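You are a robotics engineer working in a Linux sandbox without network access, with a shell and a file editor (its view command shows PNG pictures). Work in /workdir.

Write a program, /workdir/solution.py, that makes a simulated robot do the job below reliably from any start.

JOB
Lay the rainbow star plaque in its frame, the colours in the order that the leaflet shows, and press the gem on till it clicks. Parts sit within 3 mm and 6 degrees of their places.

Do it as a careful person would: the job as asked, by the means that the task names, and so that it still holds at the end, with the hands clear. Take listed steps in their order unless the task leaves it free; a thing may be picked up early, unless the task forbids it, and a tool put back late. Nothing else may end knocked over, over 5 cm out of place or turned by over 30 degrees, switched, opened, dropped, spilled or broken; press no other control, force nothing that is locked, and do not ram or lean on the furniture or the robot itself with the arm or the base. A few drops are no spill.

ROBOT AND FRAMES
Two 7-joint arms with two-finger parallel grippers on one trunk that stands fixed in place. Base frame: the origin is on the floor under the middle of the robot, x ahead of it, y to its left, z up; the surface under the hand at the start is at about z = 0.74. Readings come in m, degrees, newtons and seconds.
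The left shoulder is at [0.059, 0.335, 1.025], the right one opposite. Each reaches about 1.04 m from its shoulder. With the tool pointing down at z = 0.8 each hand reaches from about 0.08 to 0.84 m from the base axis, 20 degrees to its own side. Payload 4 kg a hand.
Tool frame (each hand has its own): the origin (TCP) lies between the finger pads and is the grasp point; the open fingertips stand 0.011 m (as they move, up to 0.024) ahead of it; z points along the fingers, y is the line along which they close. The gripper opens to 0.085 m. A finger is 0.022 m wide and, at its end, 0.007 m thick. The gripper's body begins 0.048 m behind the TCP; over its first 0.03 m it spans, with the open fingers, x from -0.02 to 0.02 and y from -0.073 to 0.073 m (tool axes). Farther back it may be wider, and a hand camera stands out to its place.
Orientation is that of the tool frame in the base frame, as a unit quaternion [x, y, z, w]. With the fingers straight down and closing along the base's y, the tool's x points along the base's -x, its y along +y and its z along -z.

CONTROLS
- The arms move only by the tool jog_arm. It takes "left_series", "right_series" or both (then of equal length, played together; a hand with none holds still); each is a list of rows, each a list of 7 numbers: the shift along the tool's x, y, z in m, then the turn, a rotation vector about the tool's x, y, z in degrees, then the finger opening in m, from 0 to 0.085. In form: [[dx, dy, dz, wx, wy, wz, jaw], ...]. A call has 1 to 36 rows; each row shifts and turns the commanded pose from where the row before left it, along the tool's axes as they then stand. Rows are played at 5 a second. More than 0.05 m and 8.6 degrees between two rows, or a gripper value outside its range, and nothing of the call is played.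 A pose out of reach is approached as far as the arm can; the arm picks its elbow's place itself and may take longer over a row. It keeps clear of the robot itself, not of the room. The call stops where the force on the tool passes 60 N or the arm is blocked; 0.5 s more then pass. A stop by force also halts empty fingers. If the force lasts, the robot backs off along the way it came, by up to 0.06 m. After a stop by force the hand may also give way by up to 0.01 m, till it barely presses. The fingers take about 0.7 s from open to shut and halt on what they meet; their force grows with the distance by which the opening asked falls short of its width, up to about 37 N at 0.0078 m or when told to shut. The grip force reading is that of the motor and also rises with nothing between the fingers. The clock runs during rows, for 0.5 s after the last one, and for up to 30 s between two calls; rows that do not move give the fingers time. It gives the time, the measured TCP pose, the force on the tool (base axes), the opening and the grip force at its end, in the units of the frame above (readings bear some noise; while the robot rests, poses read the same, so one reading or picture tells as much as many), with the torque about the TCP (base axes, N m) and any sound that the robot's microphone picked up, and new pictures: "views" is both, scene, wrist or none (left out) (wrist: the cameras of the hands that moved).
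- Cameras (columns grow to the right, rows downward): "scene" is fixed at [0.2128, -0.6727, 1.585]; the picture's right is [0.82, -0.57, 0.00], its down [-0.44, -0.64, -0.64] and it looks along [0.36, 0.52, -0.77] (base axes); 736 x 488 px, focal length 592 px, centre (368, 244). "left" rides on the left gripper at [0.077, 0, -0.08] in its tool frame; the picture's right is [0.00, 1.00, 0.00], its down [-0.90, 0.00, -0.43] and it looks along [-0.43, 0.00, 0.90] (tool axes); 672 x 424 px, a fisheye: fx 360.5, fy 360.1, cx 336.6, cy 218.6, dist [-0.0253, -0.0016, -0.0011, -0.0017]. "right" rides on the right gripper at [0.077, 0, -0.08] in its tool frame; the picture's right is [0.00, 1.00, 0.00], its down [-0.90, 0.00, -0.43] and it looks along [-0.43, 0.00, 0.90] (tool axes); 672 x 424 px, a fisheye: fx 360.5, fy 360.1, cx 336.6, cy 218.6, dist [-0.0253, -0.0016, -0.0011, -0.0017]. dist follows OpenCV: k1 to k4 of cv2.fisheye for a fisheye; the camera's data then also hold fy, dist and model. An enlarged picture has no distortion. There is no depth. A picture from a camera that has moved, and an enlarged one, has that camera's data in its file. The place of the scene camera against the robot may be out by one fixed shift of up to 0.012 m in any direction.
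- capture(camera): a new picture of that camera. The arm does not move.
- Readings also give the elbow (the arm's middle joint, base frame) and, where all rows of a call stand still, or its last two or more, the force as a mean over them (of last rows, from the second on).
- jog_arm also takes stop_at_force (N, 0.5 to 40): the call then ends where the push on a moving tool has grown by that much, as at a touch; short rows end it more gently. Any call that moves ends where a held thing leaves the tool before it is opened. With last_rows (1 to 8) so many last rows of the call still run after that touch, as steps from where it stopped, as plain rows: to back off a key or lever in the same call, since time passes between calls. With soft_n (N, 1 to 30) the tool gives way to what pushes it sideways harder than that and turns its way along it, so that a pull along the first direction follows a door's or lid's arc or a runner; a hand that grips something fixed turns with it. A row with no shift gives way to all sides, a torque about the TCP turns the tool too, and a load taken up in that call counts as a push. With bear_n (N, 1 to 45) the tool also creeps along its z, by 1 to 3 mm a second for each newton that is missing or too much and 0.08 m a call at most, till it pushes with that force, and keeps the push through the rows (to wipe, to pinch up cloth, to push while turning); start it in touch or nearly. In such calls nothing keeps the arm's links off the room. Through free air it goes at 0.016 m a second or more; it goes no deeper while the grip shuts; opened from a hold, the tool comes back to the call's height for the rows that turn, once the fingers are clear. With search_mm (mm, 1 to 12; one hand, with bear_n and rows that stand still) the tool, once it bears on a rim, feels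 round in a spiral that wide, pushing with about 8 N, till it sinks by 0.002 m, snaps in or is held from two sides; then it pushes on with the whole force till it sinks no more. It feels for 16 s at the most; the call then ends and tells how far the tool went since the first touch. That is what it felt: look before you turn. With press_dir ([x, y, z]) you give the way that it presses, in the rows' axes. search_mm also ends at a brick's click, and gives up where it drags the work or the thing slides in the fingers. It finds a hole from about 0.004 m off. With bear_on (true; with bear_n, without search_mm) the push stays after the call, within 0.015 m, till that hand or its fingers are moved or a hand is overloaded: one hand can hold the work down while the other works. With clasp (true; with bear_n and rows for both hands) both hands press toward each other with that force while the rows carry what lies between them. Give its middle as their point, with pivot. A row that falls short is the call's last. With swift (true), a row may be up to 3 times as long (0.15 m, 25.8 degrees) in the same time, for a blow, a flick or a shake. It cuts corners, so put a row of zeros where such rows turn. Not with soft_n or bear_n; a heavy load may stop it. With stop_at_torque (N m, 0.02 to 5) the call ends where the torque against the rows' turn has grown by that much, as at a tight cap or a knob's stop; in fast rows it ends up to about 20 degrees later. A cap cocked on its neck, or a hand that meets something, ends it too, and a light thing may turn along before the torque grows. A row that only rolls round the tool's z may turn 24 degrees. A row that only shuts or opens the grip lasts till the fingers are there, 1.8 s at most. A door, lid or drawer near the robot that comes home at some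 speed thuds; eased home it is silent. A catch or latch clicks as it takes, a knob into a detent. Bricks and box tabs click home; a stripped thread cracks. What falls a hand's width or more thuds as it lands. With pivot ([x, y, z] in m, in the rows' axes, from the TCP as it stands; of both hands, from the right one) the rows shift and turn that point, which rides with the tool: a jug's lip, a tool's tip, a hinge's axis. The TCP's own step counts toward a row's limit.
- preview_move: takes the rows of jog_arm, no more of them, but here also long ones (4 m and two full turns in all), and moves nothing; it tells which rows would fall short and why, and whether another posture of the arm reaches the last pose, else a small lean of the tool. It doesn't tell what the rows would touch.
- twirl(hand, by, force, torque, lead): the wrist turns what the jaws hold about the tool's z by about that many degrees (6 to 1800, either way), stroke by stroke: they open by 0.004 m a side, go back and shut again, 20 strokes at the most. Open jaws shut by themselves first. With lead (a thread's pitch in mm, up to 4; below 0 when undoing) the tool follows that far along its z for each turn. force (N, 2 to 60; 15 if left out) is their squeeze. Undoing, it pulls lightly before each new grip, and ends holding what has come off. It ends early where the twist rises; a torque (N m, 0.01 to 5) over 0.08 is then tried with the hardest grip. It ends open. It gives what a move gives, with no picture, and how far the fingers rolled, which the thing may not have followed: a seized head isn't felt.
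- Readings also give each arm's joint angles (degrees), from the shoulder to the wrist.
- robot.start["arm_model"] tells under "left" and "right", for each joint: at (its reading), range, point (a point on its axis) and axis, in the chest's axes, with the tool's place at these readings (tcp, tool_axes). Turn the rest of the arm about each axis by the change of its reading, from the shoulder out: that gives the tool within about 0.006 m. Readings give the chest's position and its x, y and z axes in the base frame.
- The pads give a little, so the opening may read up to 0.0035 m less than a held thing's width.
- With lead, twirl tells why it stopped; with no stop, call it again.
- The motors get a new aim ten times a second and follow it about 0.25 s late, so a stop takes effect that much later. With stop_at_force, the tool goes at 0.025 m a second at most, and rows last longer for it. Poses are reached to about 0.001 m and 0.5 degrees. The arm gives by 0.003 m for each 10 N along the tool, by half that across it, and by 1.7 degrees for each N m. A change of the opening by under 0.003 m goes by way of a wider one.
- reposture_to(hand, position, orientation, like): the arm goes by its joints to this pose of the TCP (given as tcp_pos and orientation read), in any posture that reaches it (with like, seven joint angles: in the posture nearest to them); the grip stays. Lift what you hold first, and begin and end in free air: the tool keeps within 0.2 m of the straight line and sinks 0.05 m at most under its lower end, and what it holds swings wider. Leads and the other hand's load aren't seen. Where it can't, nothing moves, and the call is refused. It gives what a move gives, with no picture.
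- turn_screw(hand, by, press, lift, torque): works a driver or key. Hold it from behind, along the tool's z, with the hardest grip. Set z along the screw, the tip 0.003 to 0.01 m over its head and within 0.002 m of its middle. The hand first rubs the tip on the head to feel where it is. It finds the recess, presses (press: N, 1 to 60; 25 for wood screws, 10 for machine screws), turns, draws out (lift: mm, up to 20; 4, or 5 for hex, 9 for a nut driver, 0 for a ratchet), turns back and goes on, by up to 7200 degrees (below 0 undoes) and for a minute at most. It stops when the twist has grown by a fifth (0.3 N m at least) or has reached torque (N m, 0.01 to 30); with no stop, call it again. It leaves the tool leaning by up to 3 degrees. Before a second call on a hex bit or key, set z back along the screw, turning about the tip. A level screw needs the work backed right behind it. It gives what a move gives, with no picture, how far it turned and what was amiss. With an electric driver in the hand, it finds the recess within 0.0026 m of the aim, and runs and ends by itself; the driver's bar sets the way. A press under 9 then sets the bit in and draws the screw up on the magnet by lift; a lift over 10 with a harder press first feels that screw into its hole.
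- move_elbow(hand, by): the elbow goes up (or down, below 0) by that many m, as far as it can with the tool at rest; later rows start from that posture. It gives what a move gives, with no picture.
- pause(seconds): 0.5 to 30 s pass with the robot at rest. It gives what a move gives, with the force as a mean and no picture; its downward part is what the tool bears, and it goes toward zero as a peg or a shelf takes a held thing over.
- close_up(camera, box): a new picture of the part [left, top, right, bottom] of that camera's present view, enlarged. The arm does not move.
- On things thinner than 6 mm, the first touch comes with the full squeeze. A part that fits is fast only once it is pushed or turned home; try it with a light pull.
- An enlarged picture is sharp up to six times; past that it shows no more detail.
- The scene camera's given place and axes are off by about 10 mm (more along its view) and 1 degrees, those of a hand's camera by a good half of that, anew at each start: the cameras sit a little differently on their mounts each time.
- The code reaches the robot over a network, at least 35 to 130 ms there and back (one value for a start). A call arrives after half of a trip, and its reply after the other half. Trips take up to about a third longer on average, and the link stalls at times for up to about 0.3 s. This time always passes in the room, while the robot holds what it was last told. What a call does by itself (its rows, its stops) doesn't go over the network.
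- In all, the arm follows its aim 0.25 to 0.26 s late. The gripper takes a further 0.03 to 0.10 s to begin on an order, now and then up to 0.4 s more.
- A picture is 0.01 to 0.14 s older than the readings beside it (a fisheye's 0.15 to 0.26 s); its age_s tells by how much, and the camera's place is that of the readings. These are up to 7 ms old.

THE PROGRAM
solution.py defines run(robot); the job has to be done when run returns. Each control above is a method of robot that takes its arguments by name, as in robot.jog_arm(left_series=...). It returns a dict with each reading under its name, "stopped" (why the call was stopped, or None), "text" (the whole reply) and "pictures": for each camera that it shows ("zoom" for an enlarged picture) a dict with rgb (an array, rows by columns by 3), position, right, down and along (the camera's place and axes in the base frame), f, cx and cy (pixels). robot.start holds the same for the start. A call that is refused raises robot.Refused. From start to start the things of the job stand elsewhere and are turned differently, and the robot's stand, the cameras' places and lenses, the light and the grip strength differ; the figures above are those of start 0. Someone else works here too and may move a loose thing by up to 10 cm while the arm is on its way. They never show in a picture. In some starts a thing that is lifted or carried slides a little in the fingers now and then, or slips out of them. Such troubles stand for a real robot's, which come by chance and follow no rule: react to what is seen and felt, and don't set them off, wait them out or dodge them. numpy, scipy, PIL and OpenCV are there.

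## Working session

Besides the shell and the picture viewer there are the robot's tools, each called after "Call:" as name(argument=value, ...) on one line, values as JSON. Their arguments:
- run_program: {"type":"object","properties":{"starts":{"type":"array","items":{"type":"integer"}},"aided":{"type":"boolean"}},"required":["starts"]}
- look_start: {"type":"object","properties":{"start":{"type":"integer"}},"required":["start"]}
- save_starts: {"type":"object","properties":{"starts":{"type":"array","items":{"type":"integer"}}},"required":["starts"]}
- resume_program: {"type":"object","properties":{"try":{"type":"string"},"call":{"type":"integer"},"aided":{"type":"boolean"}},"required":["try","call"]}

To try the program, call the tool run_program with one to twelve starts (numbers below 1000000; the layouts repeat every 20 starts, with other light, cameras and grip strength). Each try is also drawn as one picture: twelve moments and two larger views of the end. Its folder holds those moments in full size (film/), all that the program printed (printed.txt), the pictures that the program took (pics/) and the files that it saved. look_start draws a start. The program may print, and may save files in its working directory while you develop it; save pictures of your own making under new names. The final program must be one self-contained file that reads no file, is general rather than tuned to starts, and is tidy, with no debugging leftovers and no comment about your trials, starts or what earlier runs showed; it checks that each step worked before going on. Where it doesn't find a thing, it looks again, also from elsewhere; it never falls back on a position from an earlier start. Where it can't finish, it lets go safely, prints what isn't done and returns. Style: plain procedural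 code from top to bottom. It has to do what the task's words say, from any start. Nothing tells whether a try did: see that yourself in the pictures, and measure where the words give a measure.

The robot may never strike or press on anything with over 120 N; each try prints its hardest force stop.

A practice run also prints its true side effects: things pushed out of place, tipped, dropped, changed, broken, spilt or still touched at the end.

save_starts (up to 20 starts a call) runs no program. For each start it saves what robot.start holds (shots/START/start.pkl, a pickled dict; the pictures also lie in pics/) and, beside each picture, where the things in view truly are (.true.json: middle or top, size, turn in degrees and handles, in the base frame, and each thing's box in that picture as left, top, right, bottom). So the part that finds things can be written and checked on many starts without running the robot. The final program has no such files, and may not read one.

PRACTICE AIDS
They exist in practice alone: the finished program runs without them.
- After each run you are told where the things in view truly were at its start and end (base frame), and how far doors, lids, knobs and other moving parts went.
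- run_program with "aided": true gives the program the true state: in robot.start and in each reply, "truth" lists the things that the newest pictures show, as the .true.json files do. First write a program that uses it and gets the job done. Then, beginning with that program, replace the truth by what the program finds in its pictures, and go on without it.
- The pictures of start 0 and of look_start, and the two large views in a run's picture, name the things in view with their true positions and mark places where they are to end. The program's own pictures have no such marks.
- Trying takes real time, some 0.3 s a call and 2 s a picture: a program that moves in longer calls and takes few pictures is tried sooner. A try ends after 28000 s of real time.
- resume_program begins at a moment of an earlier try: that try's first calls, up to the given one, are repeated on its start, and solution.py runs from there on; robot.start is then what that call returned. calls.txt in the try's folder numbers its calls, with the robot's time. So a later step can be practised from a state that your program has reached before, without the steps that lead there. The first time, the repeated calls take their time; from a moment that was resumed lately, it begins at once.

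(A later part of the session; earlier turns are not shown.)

Call:
run_program(starts=[109,49,69,112,113,114,115,116,117,118,119,48], aided=true)

```text
start 109: the program ran to its end; ended at 899 s after 291 calls; force stops 0; side effects: none; picture: runs/027_start109/film.png
truly, at the start (base frame, m): plaque frame middle [0.715, 0.05, 0.759], turned -67.0 degrees; low diamond tile middle [0.488, 0.145, 0.746], turned 172.0 degrees; tall diamond tile middle [0.618, 0.257, 0.75], turned -119.0 degrees; low diamond tile middle [0.718, 0.24, 0.746], turned -113.0 degrees; tall diamond tile middle [0.494, -0.008, 0.75], turned -40.0 degrees; low diamond tile middle [0.491, 0.214, 0.746], turned -4.0 degrees; tall diamond tile middle [0.887, 0.27, 0.75], turned 22.0 degrees; low diamond tile middle [0.521, -0.186, 0.746], turned -177.0 degrees; tall diamond tile middle [0.432, -0.118, 0.75], turned 169.0 degrees; low diamond tile middle [0.673, -0.204, 0.746], turned 10.0 degrees; tall diamond tile middle [0.804, 0.341, 0.75], turned -5.0 degrees; low diamond tile middle [0.505, -0.279, 0.746], turned 114.0 degrees; tall diamond tile middle [0.714, -0.111, 0.75], turned -10.0 degrees; centre gem middle [0.52, 0.065, 0.748], turned 20.0 degrees; thumb nut middle [0.584, -0.415, 0.745], turned -90.0 degrees; letter k block middle [0.684, -0.355, 0.753], turned -90.0 degrees
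truly, at the end (base frame, m): plaque frame middle [0.695, 0.049, 0.759], turned -66.0 degrees; low diamond tile middle [0.635, 0.056, 0.756], turned -96.0 degrees; tall diamond tile middle [0.727, 0.063, 0.76], turned -156.0 degrees; low diamond tile middle [0.731, 0.098, 0.756], turned 143.0 degrees; tall diamond tile middle [0.724, 0.028, 0.76], turned -36.0 degrees; low diamond tile middle [0.719, -0.006, 0.756], turned 24.0 degrees; tall diamond tile middle [0.691, 0.014, 0.76], turned 84.0 degrees; low diamond tile middle [0.659, 0.001, 0.756], turned 144.0 degrees; tall diamond tile middle [0.661, 0.035, 0.76], turned -156.0 degrees; low diamond tile middle [0.755, 0.042, 0.756], turned 84.0 degrees; tall diamond tile middle [0.666, 0.07, 0.76], turned -37.0 degrees; low diamond tile middle [0.67, 0.105, 0.756], turned -156.0 degrees; tall diamond tile middle [0.699, 0.083, 0.76], turned 82.0 degrees; centre gem middle [0.695, 0.049, 0.779], turned 38.0 degrees; thumb nut middle [0.584, -0.415, 0.745], turned -90.0 degrees; faceted bead middle [0.609, 0.424, 0.76], turned -90.0 degrees
A step has to be begun again: this grip no longer suits the slot
A step has to be begun again: this grip no longer suits the slot
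A step has to be begun again: the fingers didn't close on the part
A step has to be begun again: the left hand didn't get there: stopped in row 12 (left hand): the held thing left the tool; the commanded pose is now the measured one
Done: all twelve tiles lie in the frame and the gem has clicked on.

start 49: the program ran to its end; ended at 645 s after 212 calls; force stops 0; side effects: none; picture: runs/027_start49/film.png
truly, at the start (base frame, m): plaque frame middle [0.715, 0.049, 0.759], turned -67.0 degrees; low diamond tile middle [0.488, 0.145, 0.746], turned 172.0 degrees; tall diamond tile middle [0.618, 0.257, 0.75], turned -119.0 degrees; low diamond tile middle [0.718, 0.24, 0.746], turned -113.0 degrees; tall diamond tile middle [0.494, -0.009, 0.75], turned -40.0 degrees; low diamond tile middle [0.491, 0.214, 0.746], turned -4.0 degrees; tall diamond tile middle [0.888, 0.269, 0.75], turned 22.0 degrees; low diamond tile middle [0.521, -0.187, 0.746], turned -177.0 degrees; tall diamond tile middle [0.432, -0.118, 0.75], turned 169.0 degrees; low diamond tile middle [0.673, -0.205, 0.746], turned 10.0 degrees; tall diamond tile middle [0.804, 0.341, 0.75], turned -5.0 degrees; low diamond tile middle [0.505, -0.279, 0.746], turned 114.0 degrees; tall diamond tile middle [0.714, -0.112, 0.75], turned -10.0 degrees; centre gem middle [0.52, 0.065, 0.748], turned 20.0 degrees; faceted bead middle [0.609, 0.424, 0.76], turned -90.0 degrees
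truly, at the end (base frame, m): plaque frame middle [0.689, 0.043, 0.759], turned -67.0 degrees; low diamond tile middle [0.749, 0.036, 0.756], turned -97.0 degrees; tall diamond tile middle [0.722, 0.057, 0.76], turned -157.0 degrees; low diamond tile middle [0.725, 0.092, 0.756], turned 143.0 degrees; tall diamond tile middle [0.716, 0.022, 0.76], turned -37.0 degrees; low diamond tile middle [0.652, -0.005, 0.756], turned -37.0 degrees; tall diamond tile middle [0.685, 0.007, 0.76], turned 83.0 degrees; low diamond tile middle [0.629, 0.051, 0.756], turned 83.0 degrees; tall diamond tile middle [0.656, 0.029, 0.76], turned -157.0 degrees; low diamond tile middle [0.712, -0.012, 0.756], turned 23.0 degrees; tall diamond tile middle [0.66, 0.065, 0.76], turned -37.0 degrees; low diamond tile middle [0.665, 0.099, 0.756], turned -157.0 degrees; tall diamond tile middle [0.692, 0.078, 0.76], turned 82.0 degrees; centre gem middle [0.689, 0.043, 0.779], turned 47.0 degrees; thumb nut middle [0.584, -0.415, 0.745], turned -90.0 degrees; faceted bead middle [0.609, 0.424, 0.76], turned -90.0 degrees
Done: all twelve tiles lie in the frame and the gem has clicked on.

start 69: the program ran to its end; ended at 628 s after 205 calls; force stops 0; side effects: none; picture: runs/027_start69/film.png
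truly, at the start (base frame, m): plaque frame middle [0.715, 0.05, 0.759], turned -67.0 degrees; low diamond tile middle [0.488, 0.145, 0.746], turned 172.0 degrees; tall diamond tile middle [0.618, 0.257, 0.75], turned -119.0 degrees; low diamond tile middle [0.718, 0.24, 0.746], turned -113.0 degrees; tall diamond tile middle [0.494, -0.008, 0.75], turned -40.0 degrees; low diamond tile middle [0.491, 0.214, 0.746], turned -4.0 degrees; tall diamond tile middle [0.887, 0.27, 0.75], turned 22.0 degrees; low diamond tile middle [0.521, -0.186, 0.746], turned -177.0 degrees; tall diamond tile middle [0.432, -0.118, 0.75], turned 169.0 degrees; low diamond tile middle [0.673, -0.204, 0.746], turned 10.0 degrees; tall diamond tile middle [0.804, 0.341, 0.75], turned -5.0 degrees; low diamond tile middle [0.505, -0.279, 0.746], turned 114.0 degrees; tall diamond tile middle [0.714, -0.111, 0.75], turned -10.0 degrees; centre gem middle [0.52, 0.065, 0.748], turned 20.0 degrees; faceted bead middle [0.609, 0.424, 0.76], turned -90.0 degrees; large bead middle [0.659, 0.424, 0.763], turned -90.0 degrees
truly, at the end (base frame, m): plaque frame middle [0.693, 0.043, 0.759], turned -67.0 degrees; low diamond tile middle [0.753, 0.036, 0.756], turned -97.0 degrees; tall diamond tile middle [0.726, 0.057, 0.76], turned -157.0 degrees; low diamond tile middle [0.729, 0.091, 0.756], turned 143.0 degrees; tall diamond tile middle [0.722, 0.021, 0.76], turned -37.0 degrees; low diamond tile middle [0.657, -0.006, 0.756], turned -37.0 degrees; tall diamond tile middle [0.689, 0.007, 0.76], turned 83.0 degrees; low diamond tile middle [0.633, 0.05, 0.756], turned 83.0 degrees; tall diamond tile middle [0.661, 0.029, 0.76], turned -157.0 degrees; low diamond tile middle [0.717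, -0.013, 0.756], turned 23.0 degrees; tall diamond tile middle [0.664, 0.064, 0.76], turned -37.0 degrees; low diamond tile middle [0.669, 0.098, 0.756], turned -157.0 degrees; tall diamond tile middle [0.697, 0.078, 0.76], turned 84.0 degrees; centre gem middle [0.693, 0.043, 0.779], turned 46.0 degrees; thumb nut middle [0.584, -0.415, 0.745], turned -90.0 degrees; faceted bead middle [0.609, 0.424, 0.76], turned -90.0 degrees
Done: all twelve tiles lie in the frame and the gem has clicked on.

start 112: the program ran to its end; ended at 681 s after 212 calls; force stops 0; side effects: none; picture: runs/027_start112/film.png
truly, at the start (base frame, m): plaque frame middle [0.688, -0.02, 0.759], turned -96.0 degrees; low diamond tile middle [0.454, 0.29, 0.746], turned 82.0 degrees; tall diamond tile middle [0.477, 0.212, 0.75], turned -173.0 degrees; low diamond tile middle [0.706, 0.173, 0.746], turned -78.0 degrees; tall diamond tile middle [0.593, -0.24, 0.75], turned -63.0 degrees; low diamond tile middle [0.509, 0.039, 0.746], turned -8.0 degrees; tall diamond tile middle [0.715, 0.275, 0.75], turned -108.0 degrees; low diamond tile middle [0.543, -0.133, 0.746], turned -153.0 degrees; tall diamond tile middle [0.724, -0.19, 0.75], turned -118.0 degrees; low diamond tile middle [0.419, -0.249, 0.746], turned 88.0 degrees; tall diamond tile middle [0.575, 0.143, 0.75], turned -50.0 degrees; low diamond tile middle [0.925, -0.178, 0.746], turned -1.0 degrees; tall diamond tile middle [0.44, -0.137, 0.75], turned 0.0 degrees; centre gem middle [0.786, -0.192, 0.748], turned -99.0 degrees; letter k block middle [0.634, -0.355, 0.753], turned -90.0 degrees; thumb nut middle [0.534, -0.415, 0.745], turned -90.0 degrees
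truly, at the end (base frame, m): plaque frame middle [0.685, -0.018, 0.759], turned -98.0 degrees; low diamond tile middle [0.694, 0.041, 0.756], turned 171.0 degrees; tall diamond tile middle [0.72, -0.023, 0.76], turned 171.0 degrees; low diamond tile middle [0.676, -0.078, 0.756], turned -8.0 degrees; tall diamond tile middle [0.698, -0.051, 0.76], turned -68.0 degrees; low diamond tile middle [0.732, -0.056, 0.756], turned -128.0 degrees; tall diamond tile middle [0.662, -0.046, 0.76], turned -128.0 degrees; low diamond tile middle [0.741, 0.004, 0.756], turned 111.0 degrees; tall diamond tile middle [0.649, -0.013, 0.76], turned 171.0 degrees; low diamond tile middle [0.637, 0.019, 0.756], turned 51.0 degrees; tall diamond tile middle [0.671, 0.015, 0.76], turned -69.0 degrees; low diamond tile middle [0.629, -0.04, 0.756], turned 112.0 degrees; tall diamond tile middle [0.707, 0.01, 0.76], turned 51.0 degrees; centre gem middle [0.685, -0.018, 0.779], turned -114.0 degrees; faceted bead middle [0.559, 0.424, 0.76], turned -90.0 degrees; thumb nut middle [0.534, -0.415, 0.745], turned -90.0 degrees
Done: all twelve tiles lie in the frame and the gem has clicked on.

start 113: the program ran to its end; ended at 682 s after 219 calls; force stops 0; side effects: none; picture: runs/027_start113/film.png
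truly, at the start (base frame, m): plaque frame middle [0.608, 0.017, 0.759], turned -80.0 degrees; low diamond tile middle [0.462, 0.185, 0.746], turned -53.0 degrees; tall diamond tile middle [0.355, 0.153, 0.75], turned -103.0 degrees; low diamond tile middle [0.564, 0.173, 0.746], turned -8.0 degrees; tall diamond tile middle [0.481, -0.149, 0.75], turned -109.0 degrees; low diamond tile middle [0.47, 0.276, 0.746], turned -113.0 degrees; tall diamond tile middle [0.677, 0.184, 0.75], turned 72.0 degrees; low diamond tile middle [0.585, -0.172, 0.746], turned -41.0 degrees; tall diamond tile middle [0.564, -0.274, 0.75], turned -61.0 degrees; low diamond tile middle [0.402, -0.033, 0.746], turned 4.0 degrees; tall diamond tile middle [0.796, 0.224, 0.75], turned -115.0 degrees; low diamond tile middle [0.387, -0.295, 0.746], turned 77.0 degrees; tall diamond tile middle [0.369, -0.142, 0.75], turned -72.0 degrees; centre gem middle [0.396, 0.059, 0.748], turned -63.0 degrees; letter k block middle [0.584, -0.355, 0.753], turned -90.0 degrees; letter t block middle [0.664, -0.355, 0.753], turned -86.0 degrees
truly, at the end (base frame, m): plaque frame middle [0.61, 0.022, 0.759], turned -81.0 degrees; low diamond tile middle [0.563, -0.016, 0.756], turned -51.0 degrees; tall diamond tile middle [0.645, 0.028, 0.76], turned -171.0 degrees; low diamond tile middle [0.657, 0.06, 0.756], turned -51.0 degrees; tall diamond tile middle [0.633, -0.005, 0.76], turned -51.0 degrees; low diamond tile middle [0.554, 0.044, 0.756], turned -111.0 degrees; tall diamond tile middle [0.597, -0.012, 0.76], turned 69.0 degrees; low diamond tile middle [0.666, 0.0, 0.756], turned -111.0 degrees; tall diamond tile middle [0.575, 0.016, 0.76], turned 9.0 degrees; low diamond tile middle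 [0.619, -0.038, 0.756], turned 9.0 degrees; tall diamond tile middle [0.587, 0.05, 0.76], turned 129.0 degrees; low diamond tile middle [0.601, 0.082, 0.756], turned -171.0 degrees; tall diamond tile middle [0.623, 0.056, 0.76], turned -112.0 degrees; centre gem middle [0.61, 0.022, 0.779], turned -50.0 degrees; thumb nut middle [0.484, -0.415, 0.745], turned -90.0 degrees; large bead middle [0.559, 0.424, 0.763], turned -90.0 degrees
A step has to be begun again: the fingers didn't close on the part
Done: all twelve tiles lie in the frame and the gem has clicked on.

start 114: the program ran to its end; ended at 629 s after 207 calls; force stops 0; side effects: none; picture: runs/027_start114/film.png
truly, at the start (base frame, m): plaque frame middle [0.68, -0.105, 0.759], turned -91.0 degrees; low diamond tile middle [0.538, 0.003, 0.746], turned 20.0 degrees; tall diamond tile middle [0.409, -0.111, 0.75], turned -161.0 degrees; low diamond tile middle [0.447, 0.091, 0.746], turned -24.0 degrees; tall diamond tile middle [0.583, -0.346, 0.75], turned -91.0 degrees; low diamond tile middle [0.691, 0.107, 0.746], turned -78.0 degrees; tall diamond tile middle [0.61, 0.142, 0.75], turned 70.0 degrees; low diamond tile middle [0.684, -0.351, 0.746], turned -99.0 degrees; tall diamond tile middle [0.429, -0.297, 0.75], turned 70.0 degrees; low diamond tile middle [0.658, -0.258, 0.746], turned 27.0 degrees; tall diamond tile middle [0.629, 0.236, 0.75], turned 33.0 degrees; low diamond tile middle [0.899, -0.302, 0.746], turned 57.0 degrees; tall diamond tile middle [0.548, -0.118, 0.75], turned -56.0 degrees; centre gem middle [0.778, -0.273, 0.748], turned -91.0 degrees; faceted bead middle [0.559, 0.324, 0.76], turned -90.0 degrees; large bead middle [0.609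, 0.324, 0.763], turned -90.0 degrees
truly, at the end (base frame, m): plaque frame middle [0.68, -0.106, 0.759], turned -91.0 degrees; low diamond tile middle [0.732, -0.137, 0.756], turned -121.0 degrees; tall diamond tile middle [0.715, -0.107, 0.76], turned 179.0 degrees; low diamond tile middle [0.681, -0.046, 0.756], turned -1.0 degrees; tall diamond tile middle [0.697, -0.138, 0.76], turned -61.0 degrees; low diamond tile middle [0.679, -0.167, 0.756], turned 179.0 degrees; tall diamond tile middle [0.661, -0.138, 0.76], turned 59.0 degrees; low diamond tile middle [0.627, -0.136, 0.756], turned -61.0 degrees; tall diamond tile middle [0.643, -0.106, 0.76], turned -1.0 degrees; low diamond tile middle [0.733, -0.077, 0.756], turned 119.0 degrees; tall diamond tile middle [0.662, -0.075, 0.76], turned 119.0 degrees; low diamond tile middle [0.628, -0.075, 0.756], turned 59.0 degrees; tall diamond tile middle [0.698, -0.076, 0.76], turned -121.0 degrees; centre gem middle [0.68, -0.106, 0.779], turned -99.0 degrees; thumb nut middle [0.534, -0.515, 0.745], turned -90.0 degrees; letter a block middle [0.604, -0.52, 0.753], turned -93.0 degrees
Done: all twelve tiles lie in the frame and the gem has clicked on.

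start 115: the program ran to its end; ended at 745 s after 235 calls; force stops 0; side effects: none; picture: runs/027_start115/film.png
truly, at the start (base frame, m): plaque frame middle [0.602, 0.09, 0.759], turned 96.0 degrees; low diamond tile middle [0.68, 0.249, 0.746], turned -89.0 degrees; tall diamond tile middle [0.594, 0.257, 0.75], turned 159.0 degrees; low diamond tile middle [0.508, 0.344, 0.746], turned 44.0 degrees; tall diamond tile middle [0.526, -0.176, 0.75], turned -164.0 degrees; low diamond tile middle [0.453, 0.077, 0.746], turned 92.0 degrees; tall diamond tile middle [0.492, 0.25, 0.75], turned 137.0 degrees; low diamond tile middle [0.744, -0.246, 0.746], turned -9.0 degrees; tall diamond tile middle [0.582, -0.082, 0.75], turned -99.0 degrees; low diamond tile middle [0.507, -0.058, 0.746], turned -172.0 degrees; tall diamond tile middle [0.835, 0.32, 0.75], turned 110.0 degrees; low diamond tile middle [0.643, -0.237, 0.746], turned 160.0 degrees; tall diamond tile middle [0.352, 0.115, 0.75], turned -35.0 degrees; centre gem middle [0.364, -0.106, 0.748], turned -145.0 degrees; faceted bead middle [0.509, 0.474, 0.76], turned -90.0 degrees; large bead middle [0.559, 0.474, 0.763], turned -90.0 degrees
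truly, at the end (base frame, m): plaque frame middle [0.606, 0.088, 0.759], turned 97.0 degrees; low diamond tile middle [0.662, 0.064, 0.756], turned -113.0 degrees; tall diamond tile middle [0.641, 0.093, 0.76], turned -173.0 degrees; low diamond tile middle [0.558, 0.051, 0.756], turned -53.0 degrees; tall diamond tile middle [0.627, 0.059, 0.76], turned -53.0 degrees; low diamond tile middle [0.654, 0.124, 0.756], turned 127.0 degrees; tall diamond tile middle [0.592, 0.055, 0.76], turned 67.0 degrees; low diamond tile middle [0.598, 0.148, 0.756], turned 7.0 degrees; tall diamond tile middle [0.57, 0.083, 0.76], turned -173.0 degrees; low diamond tile middle [0.613, 0.028, 0.756], turned -173.0 degrees; tall diamond tile middle [0.584, 0.116, 0.76], turned 127.0 degrees; low diamond tile middle [0.55, 0.111, 0.756], turned -113.0 degrees; tall diamond tile middle [0.62, 0.12, 0.76], turned 67.0 degrees; centre gem middle [0.606, 0.088, 0.779], turned -133.0 degrees; thumb nut middle [0.484, -0.365, 0.745], turned -90.0 degrees; faceted bead middle [0.509, 0.474, 0.76], turned -90.0 degrees
A step has to be begun again: the left hand didn't get there: stopped in row 19 (left hand): the held thing left the tool; the commanded pose is now the measured one
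Done: all twelve tiles lie in the frame and the gem has clicked on.

start 116: the program ran to its end; ended at 748 s after 246 calls; force stops 0; side effects: none; picture: runs/027_start116/film.png
truly, at the start (base frame, m): plaque frame middle [0.606, -0.059, 0.759], turned -90.0 degrees; low diamond tile middle [0.514, 0.084, 0.746], turned -35.0 degrees; tall diamond tile middle [0.609, 0.253, 0.75], turned 176.0 degrees; low diamond tile middle [0.4, 0.078, 0.746], turned 100.0 degrees; tall diamond tile middle [0.732, -0.389, 0.75], turned -79.0 degrees; low diamond tile middle [0.554, 0.183, 0.746], turned -10.0 degrees; tall diamond tile middle [0.47, 0.183, 0.75], turned 64.0 degrees; low diamond tile middle [0.446, -0.156, 0.746], turned -108.0 degrees; tall diamond tile middle [0.649, -0.249, 0.75], turned -110.0 degrees; low diamond tile middle [0.48, -0.249, 0.746], turned -108.0 degrees; tall diamond tile middle [0.669, 0.164, 0.75], turned 23.0 degrees; low diamond tile middle [0.559, -0.322, 0.746], turned 92.0 degrees; tall diamond tile middle [0.336, -0.271, 0.75], turned 41.0 degrees; centre gem middle [0.556, -0.246, 0.748], turned 77.0 degrees; faceted bead middle [0.509, 0.324, 0.76], turned -90.0 degrees; large bead middle [0.559, 0.324, 0.763], turned -90.0 degrees
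truly, at the end (base frame, m): plaque frame middle [0.607, -0.062, 0.759], turned -89.0 degrees; low diamond tile middle [0.659, -0.031, 0.756], turned -59.0 degrees; tall diamond tile middle [0.643, -0.061, 0.76], turned -179.0 degrees; low diamond tile middle [0.554, -0.033, 0.756], turned 61.0 degrees; tall diamond tile middle [0.626, -0.093, 0.76], turned -59.0 degrees; low diamond tile middle [0.555, -0.093, 0.756], turned -59.0 degrees; tall diamond tile middle [0.59, -0.093, 0.76], turned 61.0 degrees; low diamond tile middle [0.66, -0.091, 0.756], turned -119.0 degrees; tall diamond tile middle [0.571, -0.062, 0.76], turned -179.0 degrees; low diamond tile middle [0.608, -0.122, 0.756], turned -179.0 degrees; tall diamond tile middle [0.589, -0.031, 0.76], turned 121.0 degrees; low diamond tile middle [0.606, -0.001, 0.756], turned -179.0 degrees; tall diamond tile middle [0.625, -0.031, 0.76], turned 61.0 degrees; centre gem middle [0.607, -0.062, 0.779], turned 75.0 degrees; faceted bead middle [0.509, 0.324, 0.76], turned -90.0 degrees; thumb nut middle [0.484, -0.515, 0.745], turned -90.0 degrees
A step has to be begun again: the left hand didn't get there: stopped in row 11 (left hand): the held thing left the tool; the commanded pose is now the measured one
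A step has to be begun again: the white tile doesn't seem to sit well
Done: all twelve tiles lie in the frame and the gem has clicked on.

start 117: the program ran to its end; ended at 588 s after 197 calls; force stops 0; side effects: none; picture: runs/027_start117/film.png
truly, at the start (base frame, m): plaque frame middle [0.664, 0.02, 0.759], turned -90.0 degrees; low diamond tile middle [0.728, 0.181, 0.746], turned 165.0 degrees; tall diamond tile middle [0.569, 0.221, 0.75], turned -87.0 degrees; low diamond tile middle [0.431, 0.219, 0.746], turned 26.0 degrees; tall diamond tile middle [0.751, -0.189, 0.75], turned -90.0 degrees; low diamond tile middle [0.389, 0.017, 0.746], turned 134.0 degrees; tall diamond tile middle [0.567, 0.306, 0.75], turned -33.0 degrees; low diamond tile middle [0.512, -0.07, 0.746], turned -136.0 degrees; tall diamond tile middle [0.775, -0.328, 0.75], turned -76.0 degrees; low diamond tile middle [0.678, -0.247, 0.746], turned 168.0 degrees; tall diamond tile middle [0.789, 0.264, 0.75], turned -106.0 degrees; low diamond tile middle [0.428, -0.2, 0.746], turned -96.0 degrees; tall diamond tile middle [0.525, 0.014, 0.75], turned -170.0 degrees; centre gem middle [0.588, -0.128, 0.748], turned -141.0 degrees; faceted bead middle [0.559, 0.424, 0.76], turned -90.0 degrees; large bead middle [0.609, 0.424, 0.763], turned -90.0 degrees
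truly, at the end (base frame, m): plaque frame middle [0.662, 0.017, 0.759], turned -91.0 degrees; low diamond tile middle [0.714, -0.014, 0.756], turned -121.0 degrees; tall diamond tile middle [0.699, 0.017, 0.76], turned 179.0 degrees; low diamond tile middle [0.61, 0.048, 0.756], turned 59.0 degrees; tall diamond tile middle [0.68, -0.014, 0.76], turned -61.0 degrees; low diamond tile middle [0.661, -0.043, 0.756], turned 179.0 degrees; tall diamond tile middle [0.644, -0.014, 0.76], turned -121.0 degrees; low diamond tile middle [0.715, 0.047, 0.756], turned 119.0 degrees; tall diamond tile middle [0.626, 0.018, 0.76], turned -1.0 degrees; low diamond tile middle [0.609, -0.012, 0.756], turned 119.0 degrees; tall diamond tile middle [0.645, 0.048, 0.76], turned -61.0 degrees; low diamond tile middle [0.663, 0.078, 0.756], turned -1.0 degrees; tall diamond tile middle [0.68, 0.047, 0.76], turned -122.0 degrees; centre gem middle [0.662, 0.017, 0.779], turned -139.0 degrees; thumb nut middle [0.534, -0.415, 0.745], turned -90.0 degrees; letter a block middle [0.604, -0.42, 0.753], turned -93.0 degrees
Done: all twelve tiles lie in the frame and the gem has clicked on.

start 118: the program ran to its end; ended at 654 s after 222 calls; force stops 0; side effects: none; picture: runs/027_start118/film.png
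truly, at the start (base frame, m): plaque frame middle [0.608, 0.082, 0.759], turned -95.0 degrees; low diamond tile middle [0.546, 0.27, 0.746], turned -142.0 degrees; tall diamond tile middle [0.631, 0.248, 0.75], turned -114.0 degrees; low diamond tile middle [0.417, 0.243, 0.746], turned -144.0 degrees; tall diamond tile middle [0.495, -0.079, 0.75], turned -102.0 degrees; low diamond tile middle [0.534, 0.38, 0.746], turned -39.0 degrees; tall diamond tile middle [0.409, 0.158, 0.75], turned 14.0 degrees; low diamond tile middle [0.588, -0.116, 0.746], turned -43.0 degrees; tall diamond tile middle [0.513, -0.23, 0.75], turned -17.0 degrees; low diamond tile middle [0.811, -0.201, 0.746], turned -88.0 degrees; tall diamond tile middle [0.632, 0.341, 0.75], turned -73.0 degrees; low diamond tile middle [0.695, -0.141, 0.746], turned 6.0 degrees; tall diamond tile middle [0.381, 0.075, 0.75], turned 147.0 degrees; centre gem middle [0.456, 0.059, 0.748], turned -105.0 degrees; faceted bead middle [0.509, 0.474, 0.76], turned -90.0 degrees; large bead middle [0.559, 0.474, 0.763], turned -90.0 degrees
truly, at the end (base frame, m): plaque frame middle [0.605, 0.083, 0.759], turned -95.0 degrees; low diamond tile middle [0.659, 0.109, 0.756], turned 115.0 degrees; tall diamond tile middle [0.64, 0.08, 0.76], turned 174.0 degrees; low diamond tile middle [0.55, 0.058, 0.756], turned 115.0 degrees; tall diamond tile middle [0.62, 0.051, 0.76], turned -65.0 degrees; low diamond tile middle [0.555, 0.118, 0.756], turned -125.0 degrees; tall diamond tile middle [0.584, 0.054, 0.76], turned 55.0 degrees; low diamond tile middle [0.654, 0.048, 0.756], turned 55.0 degrees; tall diamond tile middle [0.569, 0.086, 0.76], turned -5.0 degrees; low diamond tile middle [0.61, 0.143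, 0.756], turned -5.0 degrees; tall diamond tile middle [0.59, 0.116, 0.76], turned -66.0 degrees; low diamond tile middle [0.599, 0.023, 0.756], turned -5.0 degrees; tall diamond tile middle [0.625, 0.112, 0.76], turned -125.0 degrees; centre gem middle [0.605, 0.083, 0.779], turned -107.0 degrees; thumb nut middle [0.484, -0.365, 0.745], turned -90.0 degrees; faceted bead middle [0.509, 0.474, 0.76], turned -90.0 degrees
A step has to be begun again: the fingers didn't close on the part
Done: all twelve tiles lie in the frame and the gem has clicked on.

start 119: the program ran to its end; ended at 676 s after 218 calls; force stops 0; side effects: none; picture: runs/027_start119/film.png
truly, at the start (base frame, m): plaque frame middle [0.649, 0.068, 0.759], turned -87.0 degrees; low diamond tile middle [0.391, 0.252, 0.746], turned -51.0 degrees; tall diamond tile middle [0.583, 0.236, 0.75], turned 83.0 degrees; low diamond tile middle [0.432, 0.155, 0.746], turned 158.0 degrees; tall diamond tile middle [0.485, 0.061, 0.75], turned -34.0 degrees; low diamond tile middle [0.776, 0.394, 0.746], turned 112.0 degrees; tall diamond tile middle [0.515, 0.318, 0.75], turned 78.0 degrees; low diamond tile middle [0.415, -0.173, 0.746], turned -144.0 degrees; tall diamond tile middle [0.668, -0.252, 0.75], turned 174.0 degrees; low diamond tile middle [0.564, -0.134, 0.746], turned -43.0 degrees; tall diamond tile middle [0.679, 0.267, 0.75], turned -8.0 degrees; low diamond tile middle [0.486, -0.245, 0.746], turned -6.0 degrees; tall diamond tile middle [0.815, -0.247, 0.75], turned -177.0 degrees; centre gem middle [0.39, 0.083, 0.748], turned -113.0 degrees; faceted bead middle [0.509, 0.474, 0.76], turned -90.0 degrees; large bead middle [0.559, 0.474, 0.763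], turned -90.0 degrees
truly, at the end (base frame, m): plaque frame middle [0.65, 0.065, 0.759], turned -88.0 degrees; low diamond tile middle [0.652, 0.005, 0.756], turned 2.0 degrees; tall diamond tile middle [0.684, 0.066, 0.76], turned 1.0 degrees; low diamond tile middle [0.703, 0.037, 0.756], turned -118.0 degrees; tall diamond tile middle [0.668, 0.035, 0.76], turned -58.0 degrees; low diamond tile middle [0.648, 0.125, 0.756], turned 2.0 degrees; tall diamond tile middle [0.632, 0.033, 0.76], turned 62.0 degrees; low diamond tile middle [0.598, 0.033, 0.756], turned -58.0 degrees; tall diamond tile middle [0.614, 0.064, 0.76], turned -178.0 degrees; low diamond tile middle [0.701, 0.097, 0.756], turned -58.0 degrees; tall diamond tile middle [0.63, 0.096, 0.76], turned -59.0 degrees; low diamond tile middle [0.596, 0.093, 0.756], turned 62.0 degrees; tall diamond tile middle [0.665, 0.096, 0.76], turned -118.0 degrees; centre gem middle [0.65, 0.065, 0.779], turned -108.0 degrees; thumb nut middle [0.484, -0.365, 0.745], turned -90.0 degrees; letter a block middle [0.554, -0.37, 0.753], turned -93.0 degrees
A step has to be begun again: the right hand didn't get there: stopped in row 13 (right hand): the held thing left the tool; the commanded pose is now the measured one
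A step has to be begun again: the part left the fingers
Done: all twelve tiles lie in the frame and the gem has clicked on.

start 48: the program ran to its end; ended at 1389 s after 401 calls; force stops 0; side effects: none; picture: runs/027_start48/film.png
truly, at the start (base frame, m): plaque frame middle [0.694, 0.097, 0.759], turned -98.0 degrees; low diamond tile middle [0.444, 0.166, 0.746], turned -14.0 degrees; tall diamond tile middle [0.485, 0.264, 0.75], turned -86.0 degrees; low diamond tile middle [0.443, 0.062, 0.746], turned 99.0 degrees; tall diamond tile middle [0.565, -0.226, 0.75], turned -37.0 degrees; low diamond tile middle [0.59, 0.365, 0.746], turned -91.0 degrees; tall diamond tile middle [0.609, 0.26, 0.75], turned -145.0 degrees; low diamond tile middle [0.702, -0.098, 0.746], turned 97.0 degrees; tall diamond tile middle [0.858, -0.253, 0.75], turned 179.0 degrees; low diamond tile middle [0.389, -0.008, 0.746], turned 178.0 degrees; tall diamond tile middle [0.744, 0.334, 0.75], turned -115.0 degrees; low diamond tile middle [0.772, -0.176, 0.746], turned -68.0 degrees; tall diamond tile middle [0.555, -0.047, 0.75], turned -99.0 degrees; centre gem middle [0.515, 0.136, 0.748], turned -93.0 degrees; faceted bead middle [0.559, 0.474, 0.76], turned -90.0 degrees; large bead middle [0.609, 0.474, 0.763], turned -90.0 degrees
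truly, at the end (base frame, m): plaque frame middle [0.692, 0.097, 0.759], turned -99.0 degrees; low diamond tile middle [0.645, 0.135, 0.756], turned 51.0 degrees; tall diamond tile middle [0.727, 0.092, 0.76], turned -9.0 degrees; low diamond tile middle [0.702, 0.157, 0.756], turned 171.0 degrees; tall diamond tile middle [0.705, 0.064, 0.76], turned -69.0 degrees; low diamond tile middle [0.683, 0.037, 0.756], turned -9.0 degrees; tall diamond tile middle [0.67, 0.069, 0.76], turned -129.0 degrees; low diamond tile middle [0.749, 0.119, 0.756], turned 111.0 degrees; tall diamond tile middle [0.657, 0.103, 0.76], turned -9.0 degrees; low diamond tile middle [0.636, 0.075, 0.756], turned 111.0 degrees; tall diamond tile middle [0.679, 0.131, 0.76], turned -69.0 degrees; low diamond tile middle [0.739, 0.059, 0.756], turned -129.0 degrees; tall diamond tile middle [0.715, 0.125, 0.76], turned -129.0 degrees; centre gem middle [0.692, 0.097, 0.779], turned -96.0 degrees; thumb nut middle [0.534, -0.365, 0.745], turned -90.0 degrees; letter a block middle [0.604, -0.37, 0.753], turned -93.0 degrees
A step has to be begun again: the left hand didn't get there: stopped in row 10 (left hand): the held thing left the tool; the commanded pose is now the measured one
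A step has to be begun again: the left hand didn't get there: stopped in row 14 (left hand): the held thing left the tool; the commanded pose is now the measured one
A step has to be begun again: the white part isn't where it was
A step has to be begun again: the white part is out of reach
A step has to be begun again: the white part isn't where it was
A step has to be begun again: the white part isn't where it was
A step has to be begun again: the white part isn't where it was
A step has to be begun again: the white part isn't where it was
A step has to be begun again: the fingers didn't close on the part
A step has to be begun again: the left hand didn't get there: stopped in row 9 (left hand): the held thing left the tool; the commanded pose is now the measured one
A step has to be begun again: the right hand didn't get there: stopped in row 15 (right hand): the held thing left the tool; the commanded pose is now the measured one
A step has to be begun again: the left hand didn't get there: stopped in row 12 (left hand): the held thing left the tool; the commanded pose is now the measured one
Done: all twelve tiles lie in the frame and the gem has clicked on.
```

```bash
cd /workdir && python3 dev/sumlog.py runs/027_start48 runs/027_start109 runs/027_start116 | cut -c1-420; grep -n "plan\|seen\|MISHAP\|tidy\|stray\|part " runs/027_start48/log.txt | sed 's/  */ /g' | cut -c1-150 | awk -F'[][ ]' '$2<200' | head -70
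```

```text
runs/027_start48 [401 1388] s wh (0.7,-0.2,0°,1.0) 
 !![40] the left  10 (left hand): the held thing left the tool; the co; T0 
 !![51] the left  14 (left hand): the held thing left the tool; the co; T1 STRAY white [0.663 0.088 0.757] 80 1 0.81 TRUE low [0.664, 0.089, 0.756] yaw 80.0 tilt 0 lift(w0.034 t0 r1 c1.05) aside(t0 r0 s0) T0 
 !![76] the white part isn't where it was; T0 STRAY white [0.503 0.044 0.757] 78 18 0.28 TRUE low [0.496, 0.033, 0.753] yaw 95.0 tilt 25 wh (0.5,0.6,0°,0.98) wh (-0.1,0.2,-0°,1.0) wh (0.3,0.3,0°,1.0) 
 !![128] the white part is out of reach; T0 
 !![135] the white part isn't where it was; T0 
 !![141] the white part isn't where it was; T0 STRAY white [0.503 0.042 0.757] 76 17 0.24 TRUE low [0.496, 0.033, 0.753] yaw 95.0 tilt 25 
 !![161] the white part isn't where it was; T0 STRAY white [0.518 0.06 0.746] -86 1 0.62 TRUE low [0.518, 0.06, 0.746] yaw 93.0 tilt 0 lift(w0.034 t0 r1 c0.29) aside(t0 r0 s0) 
 !![193] the white part isn't where it was; T0 STRAY white [0.513 0.045 0.754] -80 30 0.81 TRUE low [0.513, 0.045, 0.754] yaw 99.0 tilt 31 lift(w0.034 t0 r-16 c0.97) aside(t-24 r0 s1) wh (-0.3,-0.3,-0°,1.0) 
 !![241] the fingers didn't close on the part; T0 wh (-0.1,-0.3,0°,1.0) re (0.4,-0.7,-0°,0.98) 
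 !![278] the left  9 (left hand): the held thing left the tool; the com; T0 or (1.3,0.5,0°,0.98) ye (0.7,-0.1,0°,1.0) aside(t24 r0 s0) 
 !![316] the right  15 (right hand): the held thing left the tool; the ; T0 gr (1.0,-0.2,0°,0.94) bl (1.9,0.1,0°,1.0) 
 !![351] the left  12 (left hand): the held thing left the tool; the co; T1 STRAY purple [0.689 0.074 0.781] 45 1 0.91 TRUE tall [0.689, 0.074, 0.781] yaw -135.0 tilt 0 lift(w0.034 t0 r1 c0.33) aside(t0 r0 s0) T0 gr-180(2.5,0.0,1°,0.96) pu (0.8,0.0,0°,0.98) T0 <snap> gem [ 0.1 -0.115 0.064] True
Done: all twelve tiles lie in the frame and the gem has clicked on.
runs/027_start109 [291 898] st wh (0.4,-0.0,-0°,1.0) T0 
 !![51] this grip no longer suits the slot; aside(t-28 r0 s2) T0 whX7 LOAD [-1.107 -0.278 0.063 -0.014 8.914 -0.208] 0.97 
 !![75] this grip no longer suits the slot; aside(t-28 r0 s2) T0 STRAY white [0.43 0.08 0.746] 77 1 0.81 TRUE low [0.43, 0.08, 0.746] yaw -103.0 tilt 0 lift(w0.034 t0 r-1 c0.18) 
 !![93] the fingers didn't close on the part; T0 STRAY white [ 0.673 -0.204 0.746] 10 1 0.73 TRUE low [0.673, -0.204, 0.746] yaw 10.0 tilt 0 lift(w0.034 t0 r-1 c0.28) aside(t0 r0 s0) wh (-0.1,-0.0,0°,1.0) wh (0.2,0.1,0°,1.0) wh (0.1,0.5,0°,1.0) wh (-1.4,-1.3,-0°,1.0) 
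 !![176] the left  12 (left hand): the held thing left the tool; the co; T0 wh-210(-0.8,-1.4,0°,1.0) wh (-0.2,0.1,0°,1.0) re (0.4,0.3,0°,0.95) or (1.9,0.3,0°,0.95) ye (0.9,-0.2,0°,1.0) gr (1.6,-0.1,0°,0.93) blX12 bl (1.1,0.3,-0°,0.98) pu (0.8,0.5,-0°,0.91) T0 gem [ 0.209 -0.009 6.225] False <snap> gem 10 [ 0.409 -0.409 0.325] True
Done: all twelve tiles lie in the frame and the gem has clicked on.
runs/027_start116 [246 747] st wh (0.6,-0.3,0°,1.0) wh (-0.3,0.3,0°,1.0) wh (-0.5,0.4,0°,1.0) wh (0.0,0.3,0°,1.0) 
 !![83] the left  11 (left hand): the held thing left the tool; the co; T0 wh (0.5,-0.4,0°,1.0) wh (-2.2,0.6,1°,1.0) 
 !![114] the white tile doesn't seem to sit well; T1 STRAY white [ 0.605 -0.005 0.756] 3 3 0.64 TRUE low [0.605, -0.005, 0.756] yaw -177.0 tilt 0 lift(w0.034 t0 r-2 c2.68) aside(t-4 r0 s1) T0 wh (0.5,0.3,-0°,1.0) re (1.8,-0.1,0°,0.98) or (1.1,0.3,0°,0.98) ye (0.9,0.1,-0°,0.98) gr (1.4,0.1,0°,0.94) bl (1.1,-0.1,0°,0.95) pu (0.7,-0.5,0°,0.97) T0 <snap> gem [-0.09 0.284 -0.108] True
Done: all twelve tiles lie in the frame and the gem has clicked on.
42:[21 111] part green [ 0.859 -0.253 0.74 -1.759] [0.849 0.959]
43:[21 111] part white [ 0.392 -0.007 0.74 -1.892] [0.96 0.824]
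44:[21 111] part white [ 0.706 -0.098 0.74 97.569] [0.973 0.962]
45:[21 111] part white [ 0.773 -0.177 0.74 112.261] [0.944 0.928]
46:[21 111] part white [ 0.589 0.365 0.74 89.245] [0.816 0.967]
47:[21 111] part white [ 0.446 0.167 0.74 166.935] [0.987 0.856]
48:[21 111] part blue [ 0.744 0.335 0.74 66.503] [0.994 0.961]
49:[21 111] part pink [ 0.517 0.135 0.74 -5.985] [0.905 0.897]
50:[21 111] part purple [ 0.558 -0.048 0.74 81.907] [0.968 0.989]
51:[21 111] part white [ 0.445 0.063 0.74 100.076] [0.985 0.967]
52:[21 111] part red [ 0.485 0.265 0.74 94.746] [0.971 0.99 ]
53:[21 111] part yellow [ 0.609 0.26 0.74 35.81 ] [0.987 0.966]
54:[21 111] part orange [ 0.565 -0.225 0.74 142.73 ] [0.992 0.99 ]
55:[21 111] plan white [ 0.706 -0.098 0.74 97.569] left 0.0341 [ 0.704 -0.095 0.77 127.569 -16. 0. ] [ 0.747 0.122 0.78 142.554 -16. 0. ] 1.91
58:[22 145] seen white [ 0.702 -0.099 0.74 97.557] (np.float32(0.9940299), np.float64(0.8974358974358975))
59:[22 145] plan white [ 0.702 -0.099 0.74 97.557] left 0.0341 [ 0.7 -0.096 0.77 127.557 -16. 0. ] [ 0.747 0.122 0.78 142.554 -16. 0. ] 1.66
79:[34 174] plan white [ 0.445 0.063 0.74 100.076] left 0.0341 [ 0.444 0.061 0.77 70.076 12. 0. ] [ 0.74 0.06 0.78 22.8 12. 0. ] 1.32
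82:[35 178] seen white [ 0.443 0.061 0.74 99.862] (np.float32(0.96951216), np.float64(0.9615384615384616))
83:[35 178] plan white [ 0.443 0.061 0.74 99.862] left 0.0341 [ 0.443 0.059 0.77 69.862 12. 0. ] [ 0.74 0.06 0.78 22.8 12. 0. ] 1.19
91:[40 192] MISHAP the left hand didn't get there: stopped in row 10 (left hand): the held thing left the tool; the commanded pose is now the measured
100:[45 208] tidy []
102:[45 208] plan white [ 0.444 0.164 0.74 166.214] left 0.0341 [ 0.442 0.165 0.77 136.214 -12. 0. ] [ 0.741 0.061 0.78 202.87 -12. 0. ] 1.55
105:[46 216] seen white [ 0.445 0.166 0.74 166.412] (np.float32(0.95151514), np.float64(0.891566265060241))
106:[46 216] plan white [ 0.445 0.166 0.74 166.412] left 0.0341 [ 0.443 0.168 0.77 136.412 -12. 0. ] [ 0.741 0.061 0.78 202.87 -12. 0. ] 1.2
114:[51 230] MISHAP the left hand didn't get there: stopped in row 14 (left hand): the held thing left the tool; the commanded pose is now the measure
123:[56 250] tidy [('white', array([0.665, 0.088, 0.755]))]
131:[59 267] stray white [0.665 0.088 0.755] [0.663 0.088 0.757] 80 1 0.81 TRUE low [0.664, 0.089, 0.756] yaw 80.0 tilt 0
156:[75 312] tidy []
158:[75 312] plan white [ 0.518 0.06 0.74 93.968] left 0.0341 [ 0.517 0.058 0.77 63.968 12. 0. ] [ 0.741 0.06 0.78 22.845 12. 0. ] 1.35
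161:[76 319] MISHAP the white part isn't where it was
170:[81 338] tidy []
179:[84 354] stray white [0.496 0.034 0.746] [0.503 0.044 0.757] 78 18 0.28 TRUE low [0.496, 0.033, 0.753] yaw 95.0 tilt 25
180:[84 354] plan white [ 0.775 -0.176 0.74 112.636] right 0.0341 [ 0.774 -0.179 0.77 -97.364 -16. 0. ] [ 0.74 0.06 0.78 -157.139 -16. 0. ] 3.74
187:[88 376] seen white [ 0.772 -0.176 0.74 111.813] (np.float32(0.98183346), np.float64(0.7710843373493976))
188:[88 376] plan white [ 0.772 -0.176 0.74 111.813] right 0.0341 [ 0.771 -0.179 0.77 -98.187 -16. 0. ] [ 0.74 0.06 0.78 -157.139 -16. 0. ] 2.89
208:[100 406] plan white [ 0.588 0.367 0.74 89.035] left 0.0341 [ 0.588 0.367 0.768 59.035 0. 0. ] [ 0.686 0.037 0.778 141.656 0. 0. ] 0.85
214:[103 418] seen white [ 0.589 0.365 0.74 89.218] (np.float32(0.80065554), np.float64(0.9615384615384616))
215:[103 418] plan white [ 0.589 0.365 0.74 89.218] left 0.0341 [ 0.589 0.365 0.768 59.218 0. 0. ] [ 0.686 0.037 0.778 141.656 0. 0. ] 0.37
235:[115 450] plan white [ 0.39 -0.009 0.74 -1.824] left 0.0341 [ 0.39 -0.009 0.768 148.176 0. 0. ] [ 0.638 0.072 0.778 81.953 0. 0. ] 0.29
238:[116 454] seen white [ 0.39 -0.008 0.74 -1.857] (np.float32(0.95448554), np.float64(0.8717948717948718))
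239:[116 454] plan white [ 0.39 -0.008 0.74 -1.857] left 0.0341 [ 0.39 -0.008 0.768 148.143 0. 0. ] [ 0.638 0.072 0.778 81.953 0. 0. ] 0.22
259:[128 482] MISHAP the white part is out of reach
268:[133 506] tidy []
273:[133 506] plan white [ 0.518 0.059 0.74 93.734] left 0.0341 [ 0.518 0.059 0.768 63.734 0. 0. ] [ 0.645 0.131 0.778 21.816 0. 0. ] 0.32
276:[134 515] seen white [ 0.496 0.034 0.74 94.501] (np.float32(0.8282063), np.float64(0.5921052631578948))
277:[134 515] plan white [ 0.496 0.034 0.74 94.501] left 0.0341 [ 0.496 0.034 0.768 64.501 0. 0. ] [ 0.645 0.131 0.778 21.816 0. 0. ] 0.16
280:[135 520] MISHAP the white part isn't where it was
289:[140 538] tidy []
294:[140 538] plan white [ 0.496 0.035 0.74 94.857] left 0.0341 [ 0.496 0.035 0.768 64.857 0. 0. ] [ 0.645 0.131 0.778 21.883 0. 0. ] 0.34
297:[141 546] MISHAP the white part isn't where it was
306:[146 564] tidy []
318:[149 579] stray white [0.496 0.035 0.746] [0.503 0.042 0.757] 76 17 0.24 TRUE low [0.496, 0.033, 0.753] yaw 95.0 tilt 25
331:[156 606] plan white [ 0.52 0.059 0.74 94.505] right 0.0341 [ 0.521 0.062 0.77 -115.495 -12. 0. ] [ 0.649 0.133 0.78 -158.178 -12. 0. ] 2.24
334:[157 627] seen white [ 0.519 0.061 0.74 94.384] (np.float32(0.79337347), np.float64(0.6794871794871795))
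335:[157 627] plan white [ 0.519 0.061 0.74 94.384] left 0.0341 [ 0.521 0.065 0.769 64.384 4. 0. ] [ 0.65 0.133 0.779 21.822 4. 0. ] 1.66
341:[160 641] seen white [ 0.495 0.034 0.74 94.099] (np.float32(0.8222361), np.float64(0.6217105263157895))
342:[160 641] plan white [ 0.495 0.034 0.74 94.099] left 0.0341 [ 0.495 0.034 0.768 64.099 0. 0. ] [ 0.645 0.131 0.778 21.822 0. 0. ] 0.15
345:[161 646] MISHAP the white part isn't where it was
354:[166 663] tidy []
380:[177 711] stray white [0.52 0.059 0.746] [0.518 0.06 0.746] -86 1 0.62 TRUE low [0.518, 0.06, 0.746] yaw 93.0 tilt 0
401:[192 750] plan white [ 0.514 0.042 0.74 99.024] left 0.0341 [ 0.514 0.042 0.768 69.024 0. 0. ] [ 0.645 0.131 0.778 21.868 0. 0. ] 0.76
404:[193 758] MISHAP the white part isn't where it was
413:[198 776] tidy []
```

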